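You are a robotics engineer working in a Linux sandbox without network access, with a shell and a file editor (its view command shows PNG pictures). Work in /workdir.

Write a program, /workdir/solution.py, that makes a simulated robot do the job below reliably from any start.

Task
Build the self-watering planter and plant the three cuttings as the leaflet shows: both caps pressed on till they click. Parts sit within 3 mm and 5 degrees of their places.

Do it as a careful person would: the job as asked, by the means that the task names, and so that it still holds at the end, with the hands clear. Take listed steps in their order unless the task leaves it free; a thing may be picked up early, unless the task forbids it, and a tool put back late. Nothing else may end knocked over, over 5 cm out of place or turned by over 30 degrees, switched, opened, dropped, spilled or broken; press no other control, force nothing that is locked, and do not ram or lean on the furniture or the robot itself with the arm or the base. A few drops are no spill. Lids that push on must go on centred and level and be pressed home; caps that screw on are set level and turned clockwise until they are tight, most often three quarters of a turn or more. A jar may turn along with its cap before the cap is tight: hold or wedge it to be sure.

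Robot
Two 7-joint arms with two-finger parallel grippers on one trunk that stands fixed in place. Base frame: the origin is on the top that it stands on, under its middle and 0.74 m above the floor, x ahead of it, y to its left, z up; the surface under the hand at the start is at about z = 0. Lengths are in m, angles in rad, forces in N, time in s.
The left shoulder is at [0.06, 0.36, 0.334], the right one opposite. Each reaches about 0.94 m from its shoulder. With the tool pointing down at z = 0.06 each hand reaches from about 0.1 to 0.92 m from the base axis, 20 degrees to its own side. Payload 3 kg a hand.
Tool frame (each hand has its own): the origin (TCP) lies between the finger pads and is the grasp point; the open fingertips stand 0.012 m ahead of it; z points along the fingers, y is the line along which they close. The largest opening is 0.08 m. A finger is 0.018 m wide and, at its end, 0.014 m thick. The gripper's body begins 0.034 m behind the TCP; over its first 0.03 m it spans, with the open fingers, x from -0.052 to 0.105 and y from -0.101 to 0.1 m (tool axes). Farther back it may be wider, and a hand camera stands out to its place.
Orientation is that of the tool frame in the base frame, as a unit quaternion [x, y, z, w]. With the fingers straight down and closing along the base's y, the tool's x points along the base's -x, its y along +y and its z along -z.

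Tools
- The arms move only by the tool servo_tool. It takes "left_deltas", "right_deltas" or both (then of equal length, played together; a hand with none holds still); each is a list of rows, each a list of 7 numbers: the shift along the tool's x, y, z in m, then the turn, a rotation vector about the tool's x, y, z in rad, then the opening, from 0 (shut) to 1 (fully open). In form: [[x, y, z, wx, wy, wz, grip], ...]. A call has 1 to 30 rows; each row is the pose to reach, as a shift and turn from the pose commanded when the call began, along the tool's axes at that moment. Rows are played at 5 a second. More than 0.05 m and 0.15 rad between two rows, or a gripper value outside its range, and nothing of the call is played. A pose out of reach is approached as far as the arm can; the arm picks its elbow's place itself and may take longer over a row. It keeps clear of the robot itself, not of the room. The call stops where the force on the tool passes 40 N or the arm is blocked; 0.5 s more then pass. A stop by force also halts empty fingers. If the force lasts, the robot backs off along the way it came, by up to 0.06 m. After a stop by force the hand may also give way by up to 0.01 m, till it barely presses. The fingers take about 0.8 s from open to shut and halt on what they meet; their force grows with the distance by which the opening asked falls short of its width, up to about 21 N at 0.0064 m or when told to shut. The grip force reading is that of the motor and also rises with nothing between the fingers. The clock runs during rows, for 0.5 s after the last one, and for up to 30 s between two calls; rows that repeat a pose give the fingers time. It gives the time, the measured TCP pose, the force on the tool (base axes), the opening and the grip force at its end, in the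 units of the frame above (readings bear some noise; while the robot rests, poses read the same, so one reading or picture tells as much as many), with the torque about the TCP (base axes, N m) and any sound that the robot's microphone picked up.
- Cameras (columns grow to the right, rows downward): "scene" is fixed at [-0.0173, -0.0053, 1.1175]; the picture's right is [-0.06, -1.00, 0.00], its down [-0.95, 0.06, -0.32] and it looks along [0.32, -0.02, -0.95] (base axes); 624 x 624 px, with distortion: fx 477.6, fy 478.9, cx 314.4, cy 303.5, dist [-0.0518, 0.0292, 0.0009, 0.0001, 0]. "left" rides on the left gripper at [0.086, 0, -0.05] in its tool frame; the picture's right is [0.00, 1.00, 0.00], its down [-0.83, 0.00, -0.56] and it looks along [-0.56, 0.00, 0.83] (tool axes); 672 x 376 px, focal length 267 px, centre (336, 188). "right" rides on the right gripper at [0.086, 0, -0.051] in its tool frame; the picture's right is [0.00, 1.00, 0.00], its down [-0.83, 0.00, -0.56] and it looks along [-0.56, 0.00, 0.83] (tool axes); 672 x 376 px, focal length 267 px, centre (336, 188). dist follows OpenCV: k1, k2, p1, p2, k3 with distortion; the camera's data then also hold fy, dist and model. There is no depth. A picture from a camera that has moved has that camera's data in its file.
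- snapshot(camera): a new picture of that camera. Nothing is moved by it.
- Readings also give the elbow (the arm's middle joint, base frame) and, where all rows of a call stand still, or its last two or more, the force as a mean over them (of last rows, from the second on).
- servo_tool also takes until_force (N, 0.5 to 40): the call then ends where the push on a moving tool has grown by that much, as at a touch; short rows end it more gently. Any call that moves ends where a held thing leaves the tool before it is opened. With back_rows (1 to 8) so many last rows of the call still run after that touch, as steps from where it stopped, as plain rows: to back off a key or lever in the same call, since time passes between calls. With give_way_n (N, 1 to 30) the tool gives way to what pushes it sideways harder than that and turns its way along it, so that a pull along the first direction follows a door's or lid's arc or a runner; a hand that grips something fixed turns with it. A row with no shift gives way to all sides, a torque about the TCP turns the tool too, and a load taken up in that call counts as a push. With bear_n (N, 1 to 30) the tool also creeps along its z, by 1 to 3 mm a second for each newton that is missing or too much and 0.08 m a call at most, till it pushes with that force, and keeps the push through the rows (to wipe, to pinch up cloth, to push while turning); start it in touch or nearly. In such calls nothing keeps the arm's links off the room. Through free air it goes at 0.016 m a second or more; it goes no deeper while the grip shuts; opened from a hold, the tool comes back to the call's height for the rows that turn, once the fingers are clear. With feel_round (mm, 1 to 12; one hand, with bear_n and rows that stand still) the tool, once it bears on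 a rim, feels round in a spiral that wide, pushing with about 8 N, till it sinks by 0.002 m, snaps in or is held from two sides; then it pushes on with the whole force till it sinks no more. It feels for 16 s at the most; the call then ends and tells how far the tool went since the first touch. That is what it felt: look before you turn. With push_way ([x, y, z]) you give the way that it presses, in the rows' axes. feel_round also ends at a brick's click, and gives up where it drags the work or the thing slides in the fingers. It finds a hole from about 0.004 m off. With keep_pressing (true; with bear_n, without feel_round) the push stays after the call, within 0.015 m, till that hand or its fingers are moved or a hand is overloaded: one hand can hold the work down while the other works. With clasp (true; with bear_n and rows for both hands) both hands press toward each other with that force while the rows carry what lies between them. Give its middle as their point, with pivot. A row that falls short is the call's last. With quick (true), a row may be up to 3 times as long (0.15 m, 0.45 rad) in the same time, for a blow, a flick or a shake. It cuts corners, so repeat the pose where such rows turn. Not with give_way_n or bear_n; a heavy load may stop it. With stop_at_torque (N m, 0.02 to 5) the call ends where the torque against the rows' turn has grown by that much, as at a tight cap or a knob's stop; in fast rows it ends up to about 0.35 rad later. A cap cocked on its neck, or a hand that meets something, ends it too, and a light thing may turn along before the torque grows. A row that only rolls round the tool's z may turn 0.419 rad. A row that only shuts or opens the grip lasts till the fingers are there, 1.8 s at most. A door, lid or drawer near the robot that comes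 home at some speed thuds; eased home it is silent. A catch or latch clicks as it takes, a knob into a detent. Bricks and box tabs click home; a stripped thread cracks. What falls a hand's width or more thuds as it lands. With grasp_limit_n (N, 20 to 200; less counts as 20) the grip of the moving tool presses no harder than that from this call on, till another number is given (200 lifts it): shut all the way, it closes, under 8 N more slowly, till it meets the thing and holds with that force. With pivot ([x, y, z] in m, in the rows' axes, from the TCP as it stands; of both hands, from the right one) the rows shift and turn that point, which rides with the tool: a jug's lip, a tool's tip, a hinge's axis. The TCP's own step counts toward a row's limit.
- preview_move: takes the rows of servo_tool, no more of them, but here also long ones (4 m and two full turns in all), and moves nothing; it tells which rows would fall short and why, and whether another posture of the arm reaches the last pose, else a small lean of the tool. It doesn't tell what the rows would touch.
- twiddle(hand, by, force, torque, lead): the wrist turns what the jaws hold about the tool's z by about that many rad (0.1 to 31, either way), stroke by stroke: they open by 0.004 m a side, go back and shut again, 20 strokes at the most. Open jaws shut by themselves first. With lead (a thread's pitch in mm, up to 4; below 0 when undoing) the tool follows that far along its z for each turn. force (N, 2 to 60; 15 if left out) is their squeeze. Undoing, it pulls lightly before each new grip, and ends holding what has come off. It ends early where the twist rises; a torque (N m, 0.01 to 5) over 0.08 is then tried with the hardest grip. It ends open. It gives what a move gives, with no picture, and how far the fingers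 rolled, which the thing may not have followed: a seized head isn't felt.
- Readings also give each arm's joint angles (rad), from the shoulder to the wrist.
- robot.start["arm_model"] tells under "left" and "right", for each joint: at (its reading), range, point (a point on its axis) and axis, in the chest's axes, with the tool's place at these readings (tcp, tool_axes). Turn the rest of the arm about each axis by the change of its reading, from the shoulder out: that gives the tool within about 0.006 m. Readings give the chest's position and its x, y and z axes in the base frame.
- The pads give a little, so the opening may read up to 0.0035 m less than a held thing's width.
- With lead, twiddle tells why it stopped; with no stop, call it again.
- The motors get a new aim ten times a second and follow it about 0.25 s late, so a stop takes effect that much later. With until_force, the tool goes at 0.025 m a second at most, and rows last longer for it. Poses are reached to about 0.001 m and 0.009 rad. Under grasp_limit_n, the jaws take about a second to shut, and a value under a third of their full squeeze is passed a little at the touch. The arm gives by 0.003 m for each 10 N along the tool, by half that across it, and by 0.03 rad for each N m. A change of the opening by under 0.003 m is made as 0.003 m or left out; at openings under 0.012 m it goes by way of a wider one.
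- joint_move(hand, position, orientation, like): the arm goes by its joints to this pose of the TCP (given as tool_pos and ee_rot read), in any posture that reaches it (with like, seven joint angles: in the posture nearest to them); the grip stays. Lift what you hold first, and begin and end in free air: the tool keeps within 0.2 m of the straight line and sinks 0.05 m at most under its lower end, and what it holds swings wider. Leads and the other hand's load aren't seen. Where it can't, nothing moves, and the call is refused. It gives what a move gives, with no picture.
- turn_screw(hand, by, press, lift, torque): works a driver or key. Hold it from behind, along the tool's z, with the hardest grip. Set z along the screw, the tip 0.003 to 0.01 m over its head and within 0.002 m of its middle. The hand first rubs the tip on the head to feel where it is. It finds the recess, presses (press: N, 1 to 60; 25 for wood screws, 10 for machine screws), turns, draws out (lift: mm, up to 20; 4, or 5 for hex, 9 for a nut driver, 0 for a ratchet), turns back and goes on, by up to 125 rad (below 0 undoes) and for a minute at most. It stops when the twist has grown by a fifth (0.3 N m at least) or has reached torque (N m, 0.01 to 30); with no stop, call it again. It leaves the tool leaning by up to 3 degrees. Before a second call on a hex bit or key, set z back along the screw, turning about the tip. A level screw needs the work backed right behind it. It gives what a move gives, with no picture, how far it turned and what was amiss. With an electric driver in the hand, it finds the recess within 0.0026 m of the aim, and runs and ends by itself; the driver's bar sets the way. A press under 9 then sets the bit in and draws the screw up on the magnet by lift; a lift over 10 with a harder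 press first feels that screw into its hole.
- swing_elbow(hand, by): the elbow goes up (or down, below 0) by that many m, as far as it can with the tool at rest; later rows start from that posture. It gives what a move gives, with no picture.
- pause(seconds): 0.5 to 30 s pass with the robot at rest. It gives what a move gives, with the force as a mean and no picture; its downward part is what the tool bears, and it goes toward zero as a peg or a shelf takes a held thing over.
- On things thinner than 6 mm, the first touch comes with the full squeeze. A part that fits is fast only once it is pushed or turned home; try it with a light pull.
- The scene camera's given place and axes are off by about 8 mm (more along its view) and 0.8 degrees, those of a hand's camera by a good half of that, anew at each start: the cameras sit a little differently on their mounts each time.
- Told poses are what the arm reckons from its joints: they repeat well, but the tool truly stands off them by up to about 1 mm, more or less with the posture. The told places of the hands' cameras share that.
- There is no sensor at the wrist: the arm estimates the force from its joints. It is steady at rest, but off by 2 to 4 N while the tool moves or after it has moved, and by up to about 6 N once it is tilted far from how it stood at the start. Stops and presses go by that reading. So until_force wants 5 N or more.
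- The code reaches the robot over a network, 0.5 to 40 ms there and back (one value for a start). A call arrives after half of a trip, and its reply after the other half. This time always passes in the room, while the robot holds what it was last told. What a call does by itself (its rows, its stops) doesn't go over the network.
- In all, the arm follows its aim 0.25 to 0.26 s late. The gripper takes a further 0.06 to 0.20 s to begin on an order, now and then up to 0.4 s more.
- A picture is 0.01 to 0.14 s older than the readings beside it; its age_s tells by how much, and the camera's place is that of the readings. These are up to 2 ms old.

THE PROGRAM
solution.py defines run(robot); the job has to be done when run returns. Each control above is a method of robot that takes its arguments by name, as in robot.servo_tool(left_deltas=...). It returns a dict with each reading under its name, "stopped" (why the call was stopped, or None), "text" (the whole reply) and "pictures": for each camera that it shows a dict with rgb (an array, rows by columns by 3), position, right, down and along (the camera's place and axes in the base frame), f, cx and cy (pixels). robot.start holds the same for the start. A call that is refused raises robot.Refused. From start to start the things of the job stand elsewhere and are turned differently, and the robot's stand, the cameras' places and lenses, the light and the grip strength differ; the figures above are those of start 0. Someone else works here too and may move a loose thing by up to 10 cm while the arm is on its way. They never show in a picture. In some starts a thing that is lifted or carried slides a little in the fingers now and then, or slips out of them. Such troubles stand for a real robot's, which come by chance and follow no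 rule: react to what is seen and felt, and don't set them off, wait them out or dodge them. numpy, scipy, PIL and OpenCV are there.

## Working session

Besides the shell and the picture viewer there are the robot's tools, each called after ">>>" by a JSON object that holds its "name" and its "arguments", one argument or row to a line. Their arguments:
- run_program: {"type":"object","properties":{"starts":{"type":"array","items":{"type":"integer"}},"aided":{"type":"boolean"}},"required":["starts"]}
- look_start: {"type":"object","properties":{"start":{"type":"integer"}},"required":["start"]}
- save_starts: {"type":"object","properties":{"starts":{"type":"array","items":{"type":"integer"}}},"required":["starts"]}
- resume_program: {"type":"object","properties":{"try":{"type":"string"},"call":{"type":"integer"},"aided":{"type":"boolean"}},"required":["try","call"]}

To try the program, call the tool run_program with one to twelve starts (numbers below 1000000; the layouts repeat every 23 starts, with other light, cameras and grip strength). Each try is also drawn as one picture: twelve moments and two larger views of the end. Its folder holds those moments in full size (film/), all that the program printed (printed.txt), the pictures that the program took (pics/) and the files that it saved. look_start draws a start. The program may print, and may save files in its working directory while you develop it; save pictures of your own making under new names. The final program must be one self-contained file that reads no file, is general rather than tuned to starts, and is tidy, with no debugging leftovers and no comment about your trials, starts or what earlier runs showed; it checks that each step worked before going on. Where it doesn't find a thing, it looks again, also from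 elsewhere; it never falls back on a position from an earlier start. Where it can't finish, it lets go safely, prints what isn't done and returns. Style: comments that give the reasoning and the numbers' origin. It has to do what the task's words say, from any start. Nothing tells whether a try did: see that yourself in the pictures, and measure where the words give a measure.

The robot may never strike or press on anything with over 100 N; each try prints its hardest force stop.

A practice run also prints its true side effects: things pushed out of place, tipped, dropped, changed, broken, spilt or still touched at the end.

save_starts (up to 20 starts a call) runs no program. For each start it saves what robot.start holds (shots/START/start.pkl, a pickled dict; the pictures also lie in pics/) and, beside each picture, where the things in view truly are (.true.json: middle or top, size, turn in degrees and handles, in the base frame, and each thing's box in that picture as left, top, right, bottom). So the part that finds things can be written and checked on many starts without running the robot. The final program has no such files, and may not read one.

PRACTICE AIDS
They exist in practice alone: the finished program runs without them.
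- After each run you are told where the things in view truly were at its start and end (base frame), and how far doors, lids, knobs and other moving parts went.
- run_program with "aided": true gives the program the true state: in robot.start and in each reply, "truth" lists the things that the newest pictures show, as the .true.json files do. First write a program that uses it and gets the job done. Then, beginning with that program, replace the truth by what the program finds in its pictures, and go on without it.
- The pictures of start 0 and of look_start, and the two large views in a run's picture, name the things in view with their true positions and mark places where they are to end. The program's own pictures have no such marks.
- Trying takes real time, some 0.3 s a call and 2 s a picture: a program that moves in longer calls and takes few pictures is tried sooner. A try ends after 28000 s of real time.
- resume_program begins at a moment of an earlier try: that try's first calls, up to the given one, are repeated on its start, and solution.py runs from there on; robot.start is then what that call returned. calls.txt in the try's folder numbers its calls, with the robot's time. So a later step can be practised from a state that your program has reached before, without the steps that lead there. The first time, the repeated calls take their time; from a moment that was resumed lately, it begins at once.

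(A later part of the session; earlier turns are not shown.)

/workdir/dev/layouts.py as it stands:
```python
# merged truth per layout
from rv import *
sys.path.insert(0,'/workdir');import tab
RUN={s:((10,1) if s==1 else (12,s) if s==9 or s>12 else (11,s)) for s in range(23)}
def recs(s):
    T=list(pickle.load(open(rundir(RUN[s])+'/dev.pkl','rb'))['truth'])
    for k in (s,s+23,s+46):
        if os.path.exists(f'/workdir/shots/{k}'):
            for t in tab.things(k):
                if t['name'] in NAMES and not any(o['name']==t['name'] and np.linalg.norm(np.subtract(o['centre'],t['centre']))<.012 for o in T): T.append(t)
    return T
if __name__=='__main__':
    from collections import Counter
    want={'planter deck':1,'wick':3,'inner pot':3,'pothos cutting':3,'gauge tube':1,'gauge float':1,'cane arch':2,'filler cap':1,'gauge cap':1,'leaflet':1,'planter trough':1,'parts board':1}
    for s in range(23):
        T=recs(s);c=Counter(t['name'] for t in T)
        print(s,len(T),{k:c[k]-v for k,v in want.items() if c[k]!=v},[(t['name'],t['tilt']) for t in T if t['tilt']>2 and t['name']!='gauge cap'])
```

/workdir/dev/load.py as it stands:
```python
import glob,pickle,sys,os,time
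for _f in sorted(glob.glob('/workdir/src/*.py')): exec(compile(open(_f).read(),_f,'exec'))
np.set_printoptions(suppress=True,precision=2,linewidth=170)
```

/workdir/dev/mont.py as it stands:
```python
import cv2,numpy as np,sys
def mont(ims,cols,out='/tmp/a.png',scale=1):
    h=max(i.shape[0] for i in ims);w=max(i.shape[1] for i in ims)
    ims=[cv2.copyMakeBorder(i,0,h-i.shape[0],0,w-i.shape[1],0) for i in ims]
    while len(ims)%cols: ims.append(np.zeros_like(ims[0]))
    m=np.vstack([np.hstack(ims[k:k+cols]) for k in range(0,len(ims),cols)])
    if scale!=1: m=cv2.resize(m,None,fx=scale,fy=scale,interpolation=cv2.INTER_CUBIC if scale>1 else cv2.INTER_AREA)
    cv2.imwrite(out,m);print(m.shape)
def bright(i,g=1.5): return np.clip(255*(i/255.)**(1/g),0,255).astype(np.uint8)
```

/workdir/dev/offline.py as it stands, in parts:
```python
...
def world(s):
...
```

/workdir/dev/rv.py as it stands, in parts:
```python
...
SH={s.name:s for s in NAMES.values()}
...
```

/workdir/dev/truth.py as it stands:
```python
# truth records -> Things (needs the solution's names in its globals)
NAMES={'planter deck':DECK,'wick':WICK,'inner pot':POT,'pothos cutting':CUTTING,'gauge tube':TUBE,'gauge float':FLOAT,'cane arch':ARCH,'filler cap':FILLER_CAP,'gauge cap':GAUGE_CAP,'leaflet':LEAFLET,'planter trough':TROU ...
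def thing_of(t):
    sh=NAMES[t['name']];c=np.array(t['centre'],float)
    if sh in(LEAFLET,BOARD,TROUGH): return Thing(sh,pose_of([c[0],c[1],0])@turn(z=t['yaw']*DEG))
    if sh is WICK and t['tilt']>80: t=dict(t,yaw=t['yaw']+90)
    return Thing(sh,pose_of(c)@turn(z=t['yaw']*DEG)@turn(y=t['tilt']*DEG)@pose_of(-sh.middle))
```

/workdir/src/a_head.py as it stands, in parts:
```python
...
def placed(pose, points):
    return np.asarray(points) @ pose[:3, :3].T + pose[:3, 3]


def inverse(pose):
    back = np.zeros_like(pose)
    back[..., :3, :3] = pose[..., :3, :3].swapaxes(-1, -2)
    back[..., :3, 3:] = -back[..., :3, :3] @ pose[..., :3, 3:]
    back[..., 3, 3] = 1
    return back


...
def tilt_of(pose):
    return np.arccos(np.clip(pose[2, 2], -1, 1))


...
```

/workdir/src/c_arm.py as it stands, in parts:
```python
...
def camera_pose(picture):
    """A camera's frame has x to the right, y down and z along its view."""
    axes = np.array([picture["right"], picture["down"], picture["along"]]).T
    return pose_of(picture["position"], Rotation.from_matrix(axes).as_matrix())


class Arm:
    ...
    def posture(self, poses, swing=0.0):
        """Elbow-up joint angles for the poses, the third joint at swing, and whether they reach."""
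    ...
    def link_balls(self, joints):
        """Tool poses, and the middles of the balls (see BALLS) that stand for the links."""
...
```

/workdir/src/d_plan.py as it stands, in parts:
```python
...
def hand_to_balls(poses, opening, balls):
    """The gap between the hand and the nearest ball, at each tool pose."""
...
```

View /tmp/a.png

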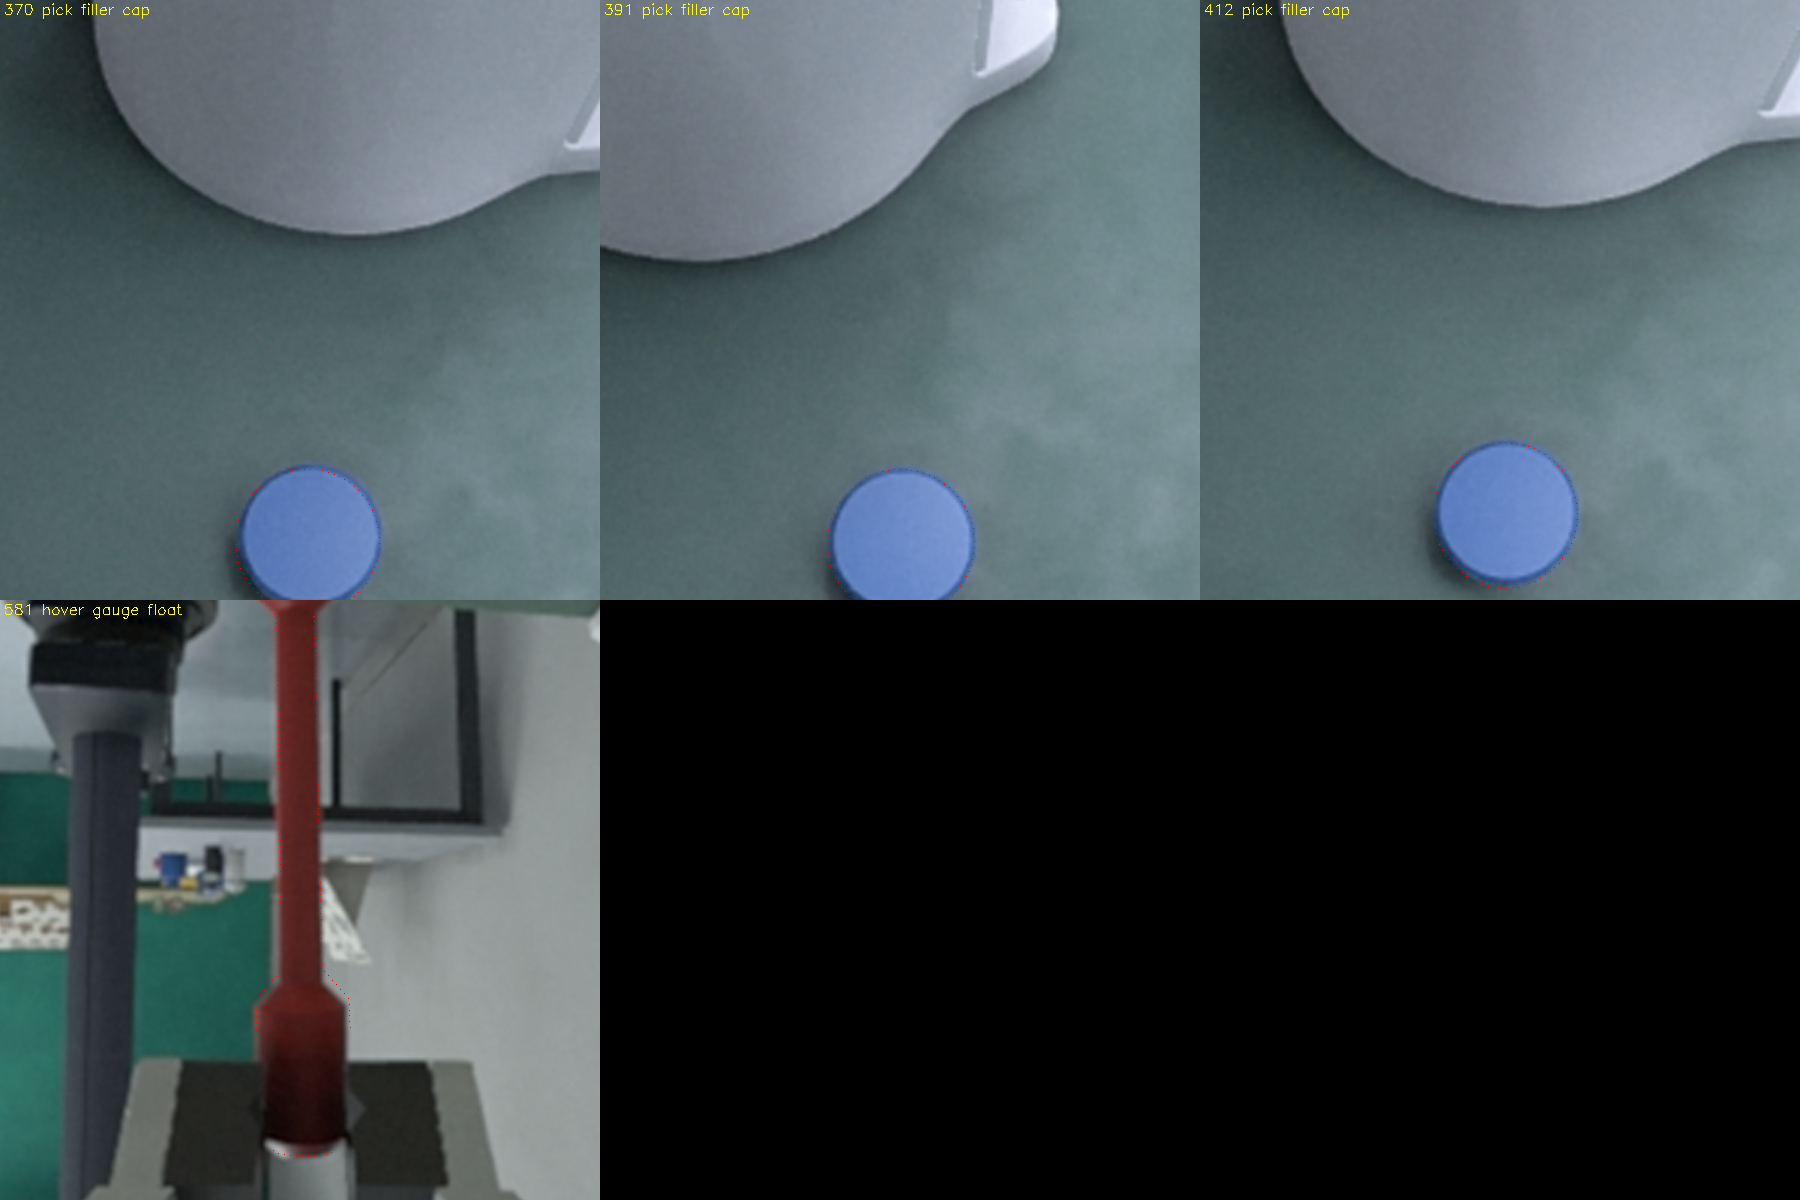

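```bash
cd /workdir && export OMP_NUM_THREADS=1 && cat dev/offline.py | head -30; cat > /tmp/f.py <<'EOF'
from offline import *
P=world(7);L,R=P.arms
for s,ns in ((7,(222,228,234,240)),(9,(275,281,287,293)),(15,(213,178,179))):
    d=pickle.load(open(f'/workdir/runs/017_start{s}/dev.pkl','rb'))['views']
    for e in d:
        if e['n'] in ns or e['n']+1 in ns:
            pose=e['pose'];q=L.posture(pose)[0];poses,b=L.link_balls(q);b=b[0]
            other=e['balls'][-16:];fx=P.guarded
            names=['col']*22+['brk']*7+['pole']*(len(fx)-29)
            g=cdist(b,fx[:,:3])-fx[:,3]-Arm.BALLS[:,None];g[:4,:11]=9;i,j=np.unravel_index(g.argmin(),g.shape)
            g2=cdist(b,other[:,:3])-other[:,3]-Arm.BALLS[:,None];i2,j2=np.unravel_index(g2.argmin(),g2.shape)
            hg=[hand_to_balls(poses,e['width'],fx[k:k+1])[0] for k in range(len(fx))];hg2=hand_to_balls(poses,e['width'],other.astype(float))[0]
            print(s,e['n'],e['tag'],(pose[:3,3]/MM).round(),q[0].round(1),f'link{i}-{names[j]}{j} {g.min()/MM:.0f}; link{i2}-other{j2} {g2.min()/MM:.0f}; hand-{names[np.argmin(hg)]}{np.argmin(hg)} {min(hg)/MM:.0f}; hand-other {hg2/MM:.0f}')
EOF
./py /tmp/f.py
```

```text
from layouts import *
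class FR: pass
def world(s):
    T=[thing_of(t) for t in recs(s)]
    has=lambda sh:[t for t in T if t.shape is sh]
    A=has(ARCH)
    if not has(BOARD):
        p=A[0].pose.copy();p[:3,3]=(A[0].pose[:3,3]+A[1].pose[:3,3])/2*[1,1,0];T.append(Thing(BOARD,p@pose_of([0,-.085,0])))
    yt=round((has(BOARD)[0].pose[1,3]+.345)/.1)*.1
    if not has(TROUGH): T.append(Thing(TROUGH,pose_of([.245 if s==9 else .295,yt,0])@turn(z=-90*DEG)))
    if not has(LEAFLET): T.append(Thing(LEAFLET,pose_of([.665,yt-.03,0])@turn(z=-90*DEG)))
    r=FR();r.start=pickle.load(open(f'/workdir/shots/{s}/start.pkl','rb'))
    arms=[Arm(r,'left'),Arm(r,'right')];P=Planner(arms);P.things=T
    P.table=np.array([[-.1,yt-.645],[.727 if s==9 else .777,yt+.665]]);P.fence=P.table+[[-.35,-.15],[.025,.15]]
    for a in arms:a.joints=P.rest(a)
    return P
def pit(w): return round(np.degrees(np.arccos(-w.goal[2,2]))*np.sign(w.goal[2,0]+1e-9))
def desc(m): return m and f"{m.arm.side[0]}{pit(m.pick)}/{pit(m.put)}g{m.thing.shape.grips.index(m.grip)}={m.cost:.1f}"
if __name__=='__main__':
  for a in sys.argv[1:]:
    s,x,y=map(int,a.split(','));P=world(s);t=min(P.things,key=lambda t:np.linalg.norm(t.middle[:2]-np.array([x,y])*MM));out=[]
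    for k in range(3): t0=time.time();m=P.transfer(t);out+=[desc(m),f'{time.time()-t0:.1f}s']
    print(a,t.shape.name,*out,flush=True)
7 222 pick wick [ 167. -262.  125.] [ 1.3  0.5  0.   1.9  0.6  0.8 -2. ] link11-col17 80; link11-other0 46; hand-col15 50; hand-other 70
7 228 pick wick [ 166. -262.  125.] [ 1.3  0.5  0.   1.9  0.6  0.8 -1.9] link11-col17 80; link11-other0 46; hand-col15 49; hand-other 70
7 234 pick wick [ 166. -261.  124.] [ 1.3  0.5  0.   1.9  0.6  0.8 -1.9] link11-col17 81; link11-other0 47; hand-col15 51; hand-other 70
7 240 pick wick [ 165. -262.  126.] [ 1.3  0.5  0.   1.9  0.6  0.8 -1.9] link11-col17 81; link11-other0 47; hand-col15 50; hand-other 70
9 275 pick wick [ 108. -222.  133.] [ 1.5  0.3  0.   2.3  0.7  0.2 -1.1] link9-pole36 34; link11-other0 76; hand-col17 50; hand-other 50
9 281 pick wick [ 110. -223.  130.] [ 1.5  0.4  0.   2.3  0.7  0.3 -1.1] link9-pole36 37; link11-other0 75; hand-col17 49; hand-other 50
9 287 pick wick [ 110. -221.  130.] [ 1.5  0.4  0.   2.3  0.8  0.2 -1.2] link9-pole36 42; link11-other0 69; hand-col17 58; hand-other 58
9 293 pick wick [ 107. -224.  132.] [ 1.5  0.4  0.   2.3  0.5  0.3 -0.9] link9-pole36 30; link11-other0 82; hand-col17 43; hand-other 41
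15 179 pick wick [ 195. -238.   34.] [ 1.4  0.7  0.   2.  -0.1  0.5 -1.8] link13-col17 68; link11-other0 78; hand-col12 40; hand-other 70
15 212 pick wick [ 197. -239.   78.] [ 1.4  0.6  0.   2.  -0.3  0.6 -1.5] link14-col17 50; link13-other0 48; hand-col15 48; hand-other 70
```

```bash
cd /workdir && export OMP_NUM_THREADS=1 && cat > dev/slides.py <<'EOF'
# true holds: changes while carried
from rv import *
for D in sorted(glob.glob(f'/workdir/runs/{sys.argv[1]}*/dev.pkl')):
    W=pickle.load(open(D,'rb'))['views'];last=None;n=0
    for e in W:
        if not e['held']: last=None;continue
        c=[t for t in e['truth'] or [] if NAMES.get(t['name']) is SH[e['held']]]
        if not c: continue
        tool=camera_pose(e['pic'])@inverse(e['mount']);est=placed(tool@e['hold'],SH[e['held']].middle)
        t=min(c,key=lambda t:np.linalg.norm(est-t['centre']));p=placed(inverse(tool),t['centre'])
        if np.linalg.norm(est-t['centre'])>.04: continue
        if e['tag'].startswith('lifted'): last=(placed(e['hold'],SH[e['held']].middle),tilt_of(tool@e['hold'])/DEG);n+=1
        if last is not None and np.linalg.norm(p-last[0])>float(sys.argv[2])*MM: print(D[14:26],e['n'],e['tag'],((p-last[0])/MM).round(1),'tilt',round(last[1]),t['tilt'],'down',(-tool[2,:3]).round(1))
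        last=(p,t['tilt'])
    print(D[14:26],n,'carries')
EOF
./py dev/slides.py 017 2.4 | head -50; awk -F'[#\\]]' '$2>=498 && $2<=508' runs/017_start14/log.txt | cut -c1-150
```

```text
017_start12/ 567 lifted gauge tube [-6.9 -1.1  5.6] tilt 0 16 down [ 0.3 -0.   0.9]
017_start12/ 579 hover gauge tube [ 2.5 -0.6 -2.2] tilt 15 10 down [0.3 0.  0.9]
017_start12/ 751 hover cane arch [-2.8  0.6 -1.4] tilt 0 3 down [-0.  0.  1.]
017_start12/ 773 lifted cutting [ 1.7 -1.9 -0. ] tilt 0 0 down [0.3 0.  1. ]
017_start12/ 804 lifted cutting [ 2.9 -2.1 -0.4] tilt 0 0 down [0.3 0.  1. ]
017_start12/ 1081 hover gauge cap [ 2.9  0.6 -4.4] tilt 15 75 down [ 0.4 -0.   0.9]
017_start12/ 19 carries
017_start14/ 246 lifted cutting [-1.6  0.7  2. ] tilt 0 0 down [0.6 0.  0.8]
017_start14/ 572 lifted gauge float [-2.3 -0.8 -2.1] tilt 92 95 down [-0.7  0.3  0.7]
017_start14/ 633 lifted gauge float [-2.4 -0.7 -1.7] tilt 92 95 down [-0.7  0.3  0.7]
017_start14/ 773 lifted cutting [ 1.6 -1.9 -1. ] tilt 0 0 down [ 0.4 -0.   0.9]
017_start14/ 804 lifted cutting [-2.   2.6 -0.6] tilt 0 0 down [0. 0. 1.]
017_start14/ 19 carries
017_start15/ 264 lifted wick [4.2 0.4 0.6] tilt 0 0 down [-0. -0.  1.]
017_start15/ 323 lifted wick [1.9 0.5 1.7] tilt 0 1 down [-0.7  0.   0.7]
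017_start15/ 353 lifted wick [ 2.9 -0.   0.2] tilt 0 0 down [-0.1 -0.   1. ]
017_start15/ 383 lifted deck [ 2.7  0.1 -0.8] tilt 0 0 down [0. 0. 1.]
017_start15/ 948 lifted deck [ 2.7 -0.1 -1.3] tilt 0 0 down [0.1 0.  1. ]
017_start15/ 1025 lifted pot [ 3.9 -0.3 -0.2] tilt 0 0 down [-0. -0.  1.]
017_start15/ 1052 lifted pot [ 3.2 -0.  -0.6] tilt 0 0 down [-0. -0.  1.]
017_start15/ 1082 lifted pot [ 3.5 -0.1 -0.9] tilt 0 0 down [0.1 0.  1. ]
017_start15/ 1339 lifted pot [5.7 0.3 0.3] tilt 0 0 down [-0. -0.  1.]
017_start15/ 1350 hover pot [  2.1   3.7 -20.9] tilt 0 40 down [-0.  0.  1.]
017_start15/ 12 carries
017_start2/d 251 lifted wick [ 5.   1.  -2.1] tilt 0 2 down [0.5 0.  0.9]
017_start2/d 4 carries
017_start7/d 283 lifted wick [ 3.1 -0.2  0.6] tilt 0 1 down [0.1 0.  1. ]
017_start7/d 2 carries
017_start9/d 244 lifted wick [-2.2 -1.5  1.7] tilt 0 1 down [0.4 0.  0.9]
017_start9/d 2 carries
[748s #498]   measure gauge float 0.92 78 0.9408497 [ 0.6 -0.3  0. ] err [ 0.4 -0.5 -0.1] tilt 0.0/0
[750s #500]   measure gauge float 0.92 113 0.927418 [-0.  -0.3  0. ] err [ 0.4 -0.8 -0.1] tilt 0.0/0
[754s #503]   measure gauge float 0.88 177 0.8935235 [-0.1  0.8  0. ] err [ 0.2 -0.  -0.1] tilt 0.0/0
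[756s #504]   width 10.50
[757s #506]   hold 0.50 0.66 155 [-0.1  0.  -0. ] [ 0.3 -0.1 -0. ] err [ 0.1 -0.4  0.1] tilt 0.4/0
[757s #506]   hold 3.00 0.67 157 [-1.   0.   0.4] [ 0.3  0.3 -0. ] err [ 0.1 -1.  -0.3] tilt 0.3/0
[757s #506]   hold 7.00 0.67 156 [-1.3  0.   0.7] [ 0.3  0.4 -0. ] err [ 0.1 -1.2 -0.5] tilt 0.4/0
[759s #507] STOP servo_tool stopped in row 5 (left hand): the held thing left the tool; the commanded pose is now the measured one
[759s #507] TROUBLE a part slipped out of the left hand
[760s #508]   arrived 1 [0.5 0.4 0.3] 0.00
```

```bash
cd /workdir; ls -la . src dev | head -120; wc -l src/*.py
```

```text
.:
total 60
drwxr-xr-x  9 agent agent 4096 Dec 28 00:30 .
drwxr-xr-x 22 root  root  4096 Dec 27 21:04 ..
drwxr-xr-x  4 agent agent 4096 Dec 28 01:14 bak
-rwxr-xr-x  1 agent agent  335 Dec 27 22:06 build
drwxr-xr-x  2 agent agent 4096 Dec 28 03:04 dev
drwxr-xr-x  2 agent agent 4096 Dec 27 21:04 pics
-rwxr-xr-x  1 agent agent   66 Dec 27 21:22 py
drwxr-xr-x 55 agent agent 4096 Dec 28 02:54 runs
drwxr-xr-x 30 agent agent 4096 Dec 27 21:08 shots
-rw-r--r--  1 agent agent  849 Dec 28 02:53 solution.py
drwxr-xr-x  2 agent agent 4096 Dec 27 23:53 src
drwxr-xr-x  3 agent agent 4096 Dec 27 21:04 start0
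-rw-r--r--  1 agent agent  782 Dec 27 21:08 tab.py

dev:
total 212
drwxr-xr-x 2 agent agent 4096 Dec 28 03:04 .
drwxr-xr-x 9 agent agent 4096 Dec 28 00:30 ..
-rw-r--r-- 1 agent agent 2577 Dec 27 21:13 base.py
-rw-r--r-- 1 agent agent  286 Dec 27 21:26 cal8.pkl
-rw-r--r-- 1 agent agent  450 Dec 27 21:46 cal8b.pkl
-rw-r--r-- 1 agent agent  965 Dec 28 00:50 closeup.py
-rw-r--r-- 1 agent agent 2161 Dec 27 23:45 colstat.py
-rw-r--r-- 1 agent agent  865 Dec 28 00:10 crops.py
-rw-r--r-- 1 agent agent  831 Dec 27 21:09 e1.py
-rw-r--r-- 1 agent agent 2014 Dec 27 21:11 e2.py
-rw-r--r-- 1 agent agent 1919 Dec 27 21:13 e3.py
-rw-r--r-- 1 agent agent 2001 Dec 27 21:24 e4.py
-rw-r--r-- 1 agent agent 2708 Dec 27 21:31 e5.py
-rw-r--r-- 1 agent agent  168 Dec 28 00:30 ed.py
-rw-r--r-- 1 agent agent 3694 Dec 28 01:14 hooks.py
-rw-r--r-- 1 agent agent 1630 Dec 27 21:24 kin.py
-rw-r--r-- 1 agent agent 1010 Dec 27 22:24 layouts.py
-rw-r--r-- 1 agent agent 1424 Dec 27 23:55 leafvol.py
-rwxr-xr-x 1 agent agent  227 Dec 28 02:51 lg
-rw-r--r-- 1 agent agent  183 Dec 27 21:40 load.py
-rw-r--r-- 1 agent agent 1146 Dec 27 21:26 m1.py
-rw-r--r-- 1 agent agent 2046 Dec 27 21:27 m2.py
-rw-r--r-- 1 agent agent 1029 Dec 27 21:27 m3.py
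-rw-r--r-- 1 agent agent 1387 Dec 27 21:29 m4.py
-rw-r--r-- 1 agent agent  947 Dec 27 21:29 m5.py
-rw-r--r-- 1 agent agent 2082 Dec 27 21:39 m6.py
-rwxr-xr-x 1 agent agent  214 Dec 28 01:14 mon.sh
-rw-r--r-- 1 agent agent  585 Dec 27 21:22 mont.py
-rw-r--r-- 1 agent agent 2021 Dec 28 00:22 offjob.py
-rw-r--r-- 1 agent agent 1372 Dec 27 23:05 offline.py
-rw-r--r-- 1 agent agent 2447 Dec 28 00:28 old_g_crew.txt
-rw-r--r-- 1 agent agent 8437 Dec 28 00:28 old_h_job.txt
-rw-r--r-- 1 agent agent 1264 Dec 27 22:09 oldviews.py
-rw-r--r-- 1 agent agent  716 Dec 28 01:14 r_map.py
-rw-r--r-- 1 agent agent  229 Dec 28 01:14 r_run.py
-rw-r--r-- 1 agent agent 1470 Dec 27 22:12 r_survey.py
-rw-r--r-- 1 agent agent 1501 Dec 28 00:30 rv.py
-rw-r--r-- 1 agent agent  965 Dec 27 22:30 show.py
-rw-r--r-- 1 agent agent  985 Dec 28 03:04 slides.py
-rw-r--r-- 1 agent agent 2372 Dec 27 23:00 study.py
-rw-r--r-- 1 agent agent  843 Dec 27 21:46 t1.py
-rw-r--r-- 1 agent agent 1735 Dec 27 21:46 t2.py
-rw-r--r-- 1 agent agent  700 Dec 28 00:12 t_cal.py
-rw-r--r-- 1 agent agent 1033 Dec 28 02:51 t_cal2.py
-rw-r--r-- 1 agent agent 1931 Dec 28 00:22 t_find.py
-rw-r--r-- 1 agent agent  774 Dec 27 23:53 t_find0.py
-rw-r--r-- 1 agent agent 1374 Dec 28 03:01 t_fing.py
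-rw-r--r-- 1 agent agent 1137 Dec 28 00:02 t_ghost.py
-rw-r--r-- 1 agent agent  639 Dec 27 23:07 truth.py
-rw-r--r-- 1 agent agent 3009 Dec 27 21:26 vis0.py
-rw-r--r-- 1 agent agent 1445 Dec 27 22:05 why.py

src:
total 132
drwxr-xr-x 2 agent agent  4096 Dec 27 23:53 .
drwxr-xr-x 9 agent agent  4096 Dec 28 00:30 ..
-rw-r--r-- 1 agent agent  3836 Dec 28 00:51 a_head.py
-rw-r--r-- 1 agent agent 13706 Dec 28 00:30 b_shapes.py
-rw-r--r-- 1 agent agent 11913 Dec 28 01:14 c_arm.py
-rw-r--r-- 1 agent agent 28174 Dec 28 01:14 d_plan.py
-rw-r--r-- 1 agent agent 15931 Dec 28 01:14 e_view.py
-rw-r--r-- 1 agent agent 11152 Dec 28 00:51 f_find.py
-rw-r--r-- 1 agent agent 12940 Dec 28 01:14 g_crew.py
-rw-r--r-- 1 agent agent 17280 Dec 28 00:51 h_job.py
   122 src/a_head.py
   249 src/b_shapes.py
   216 src/c_arm.py
   503 src/d_plan.py
   282 src/e_view.py
   196 src/f_find.py
   228 src/g_crew.py
   353 src/h_job.py
  2149 total
```

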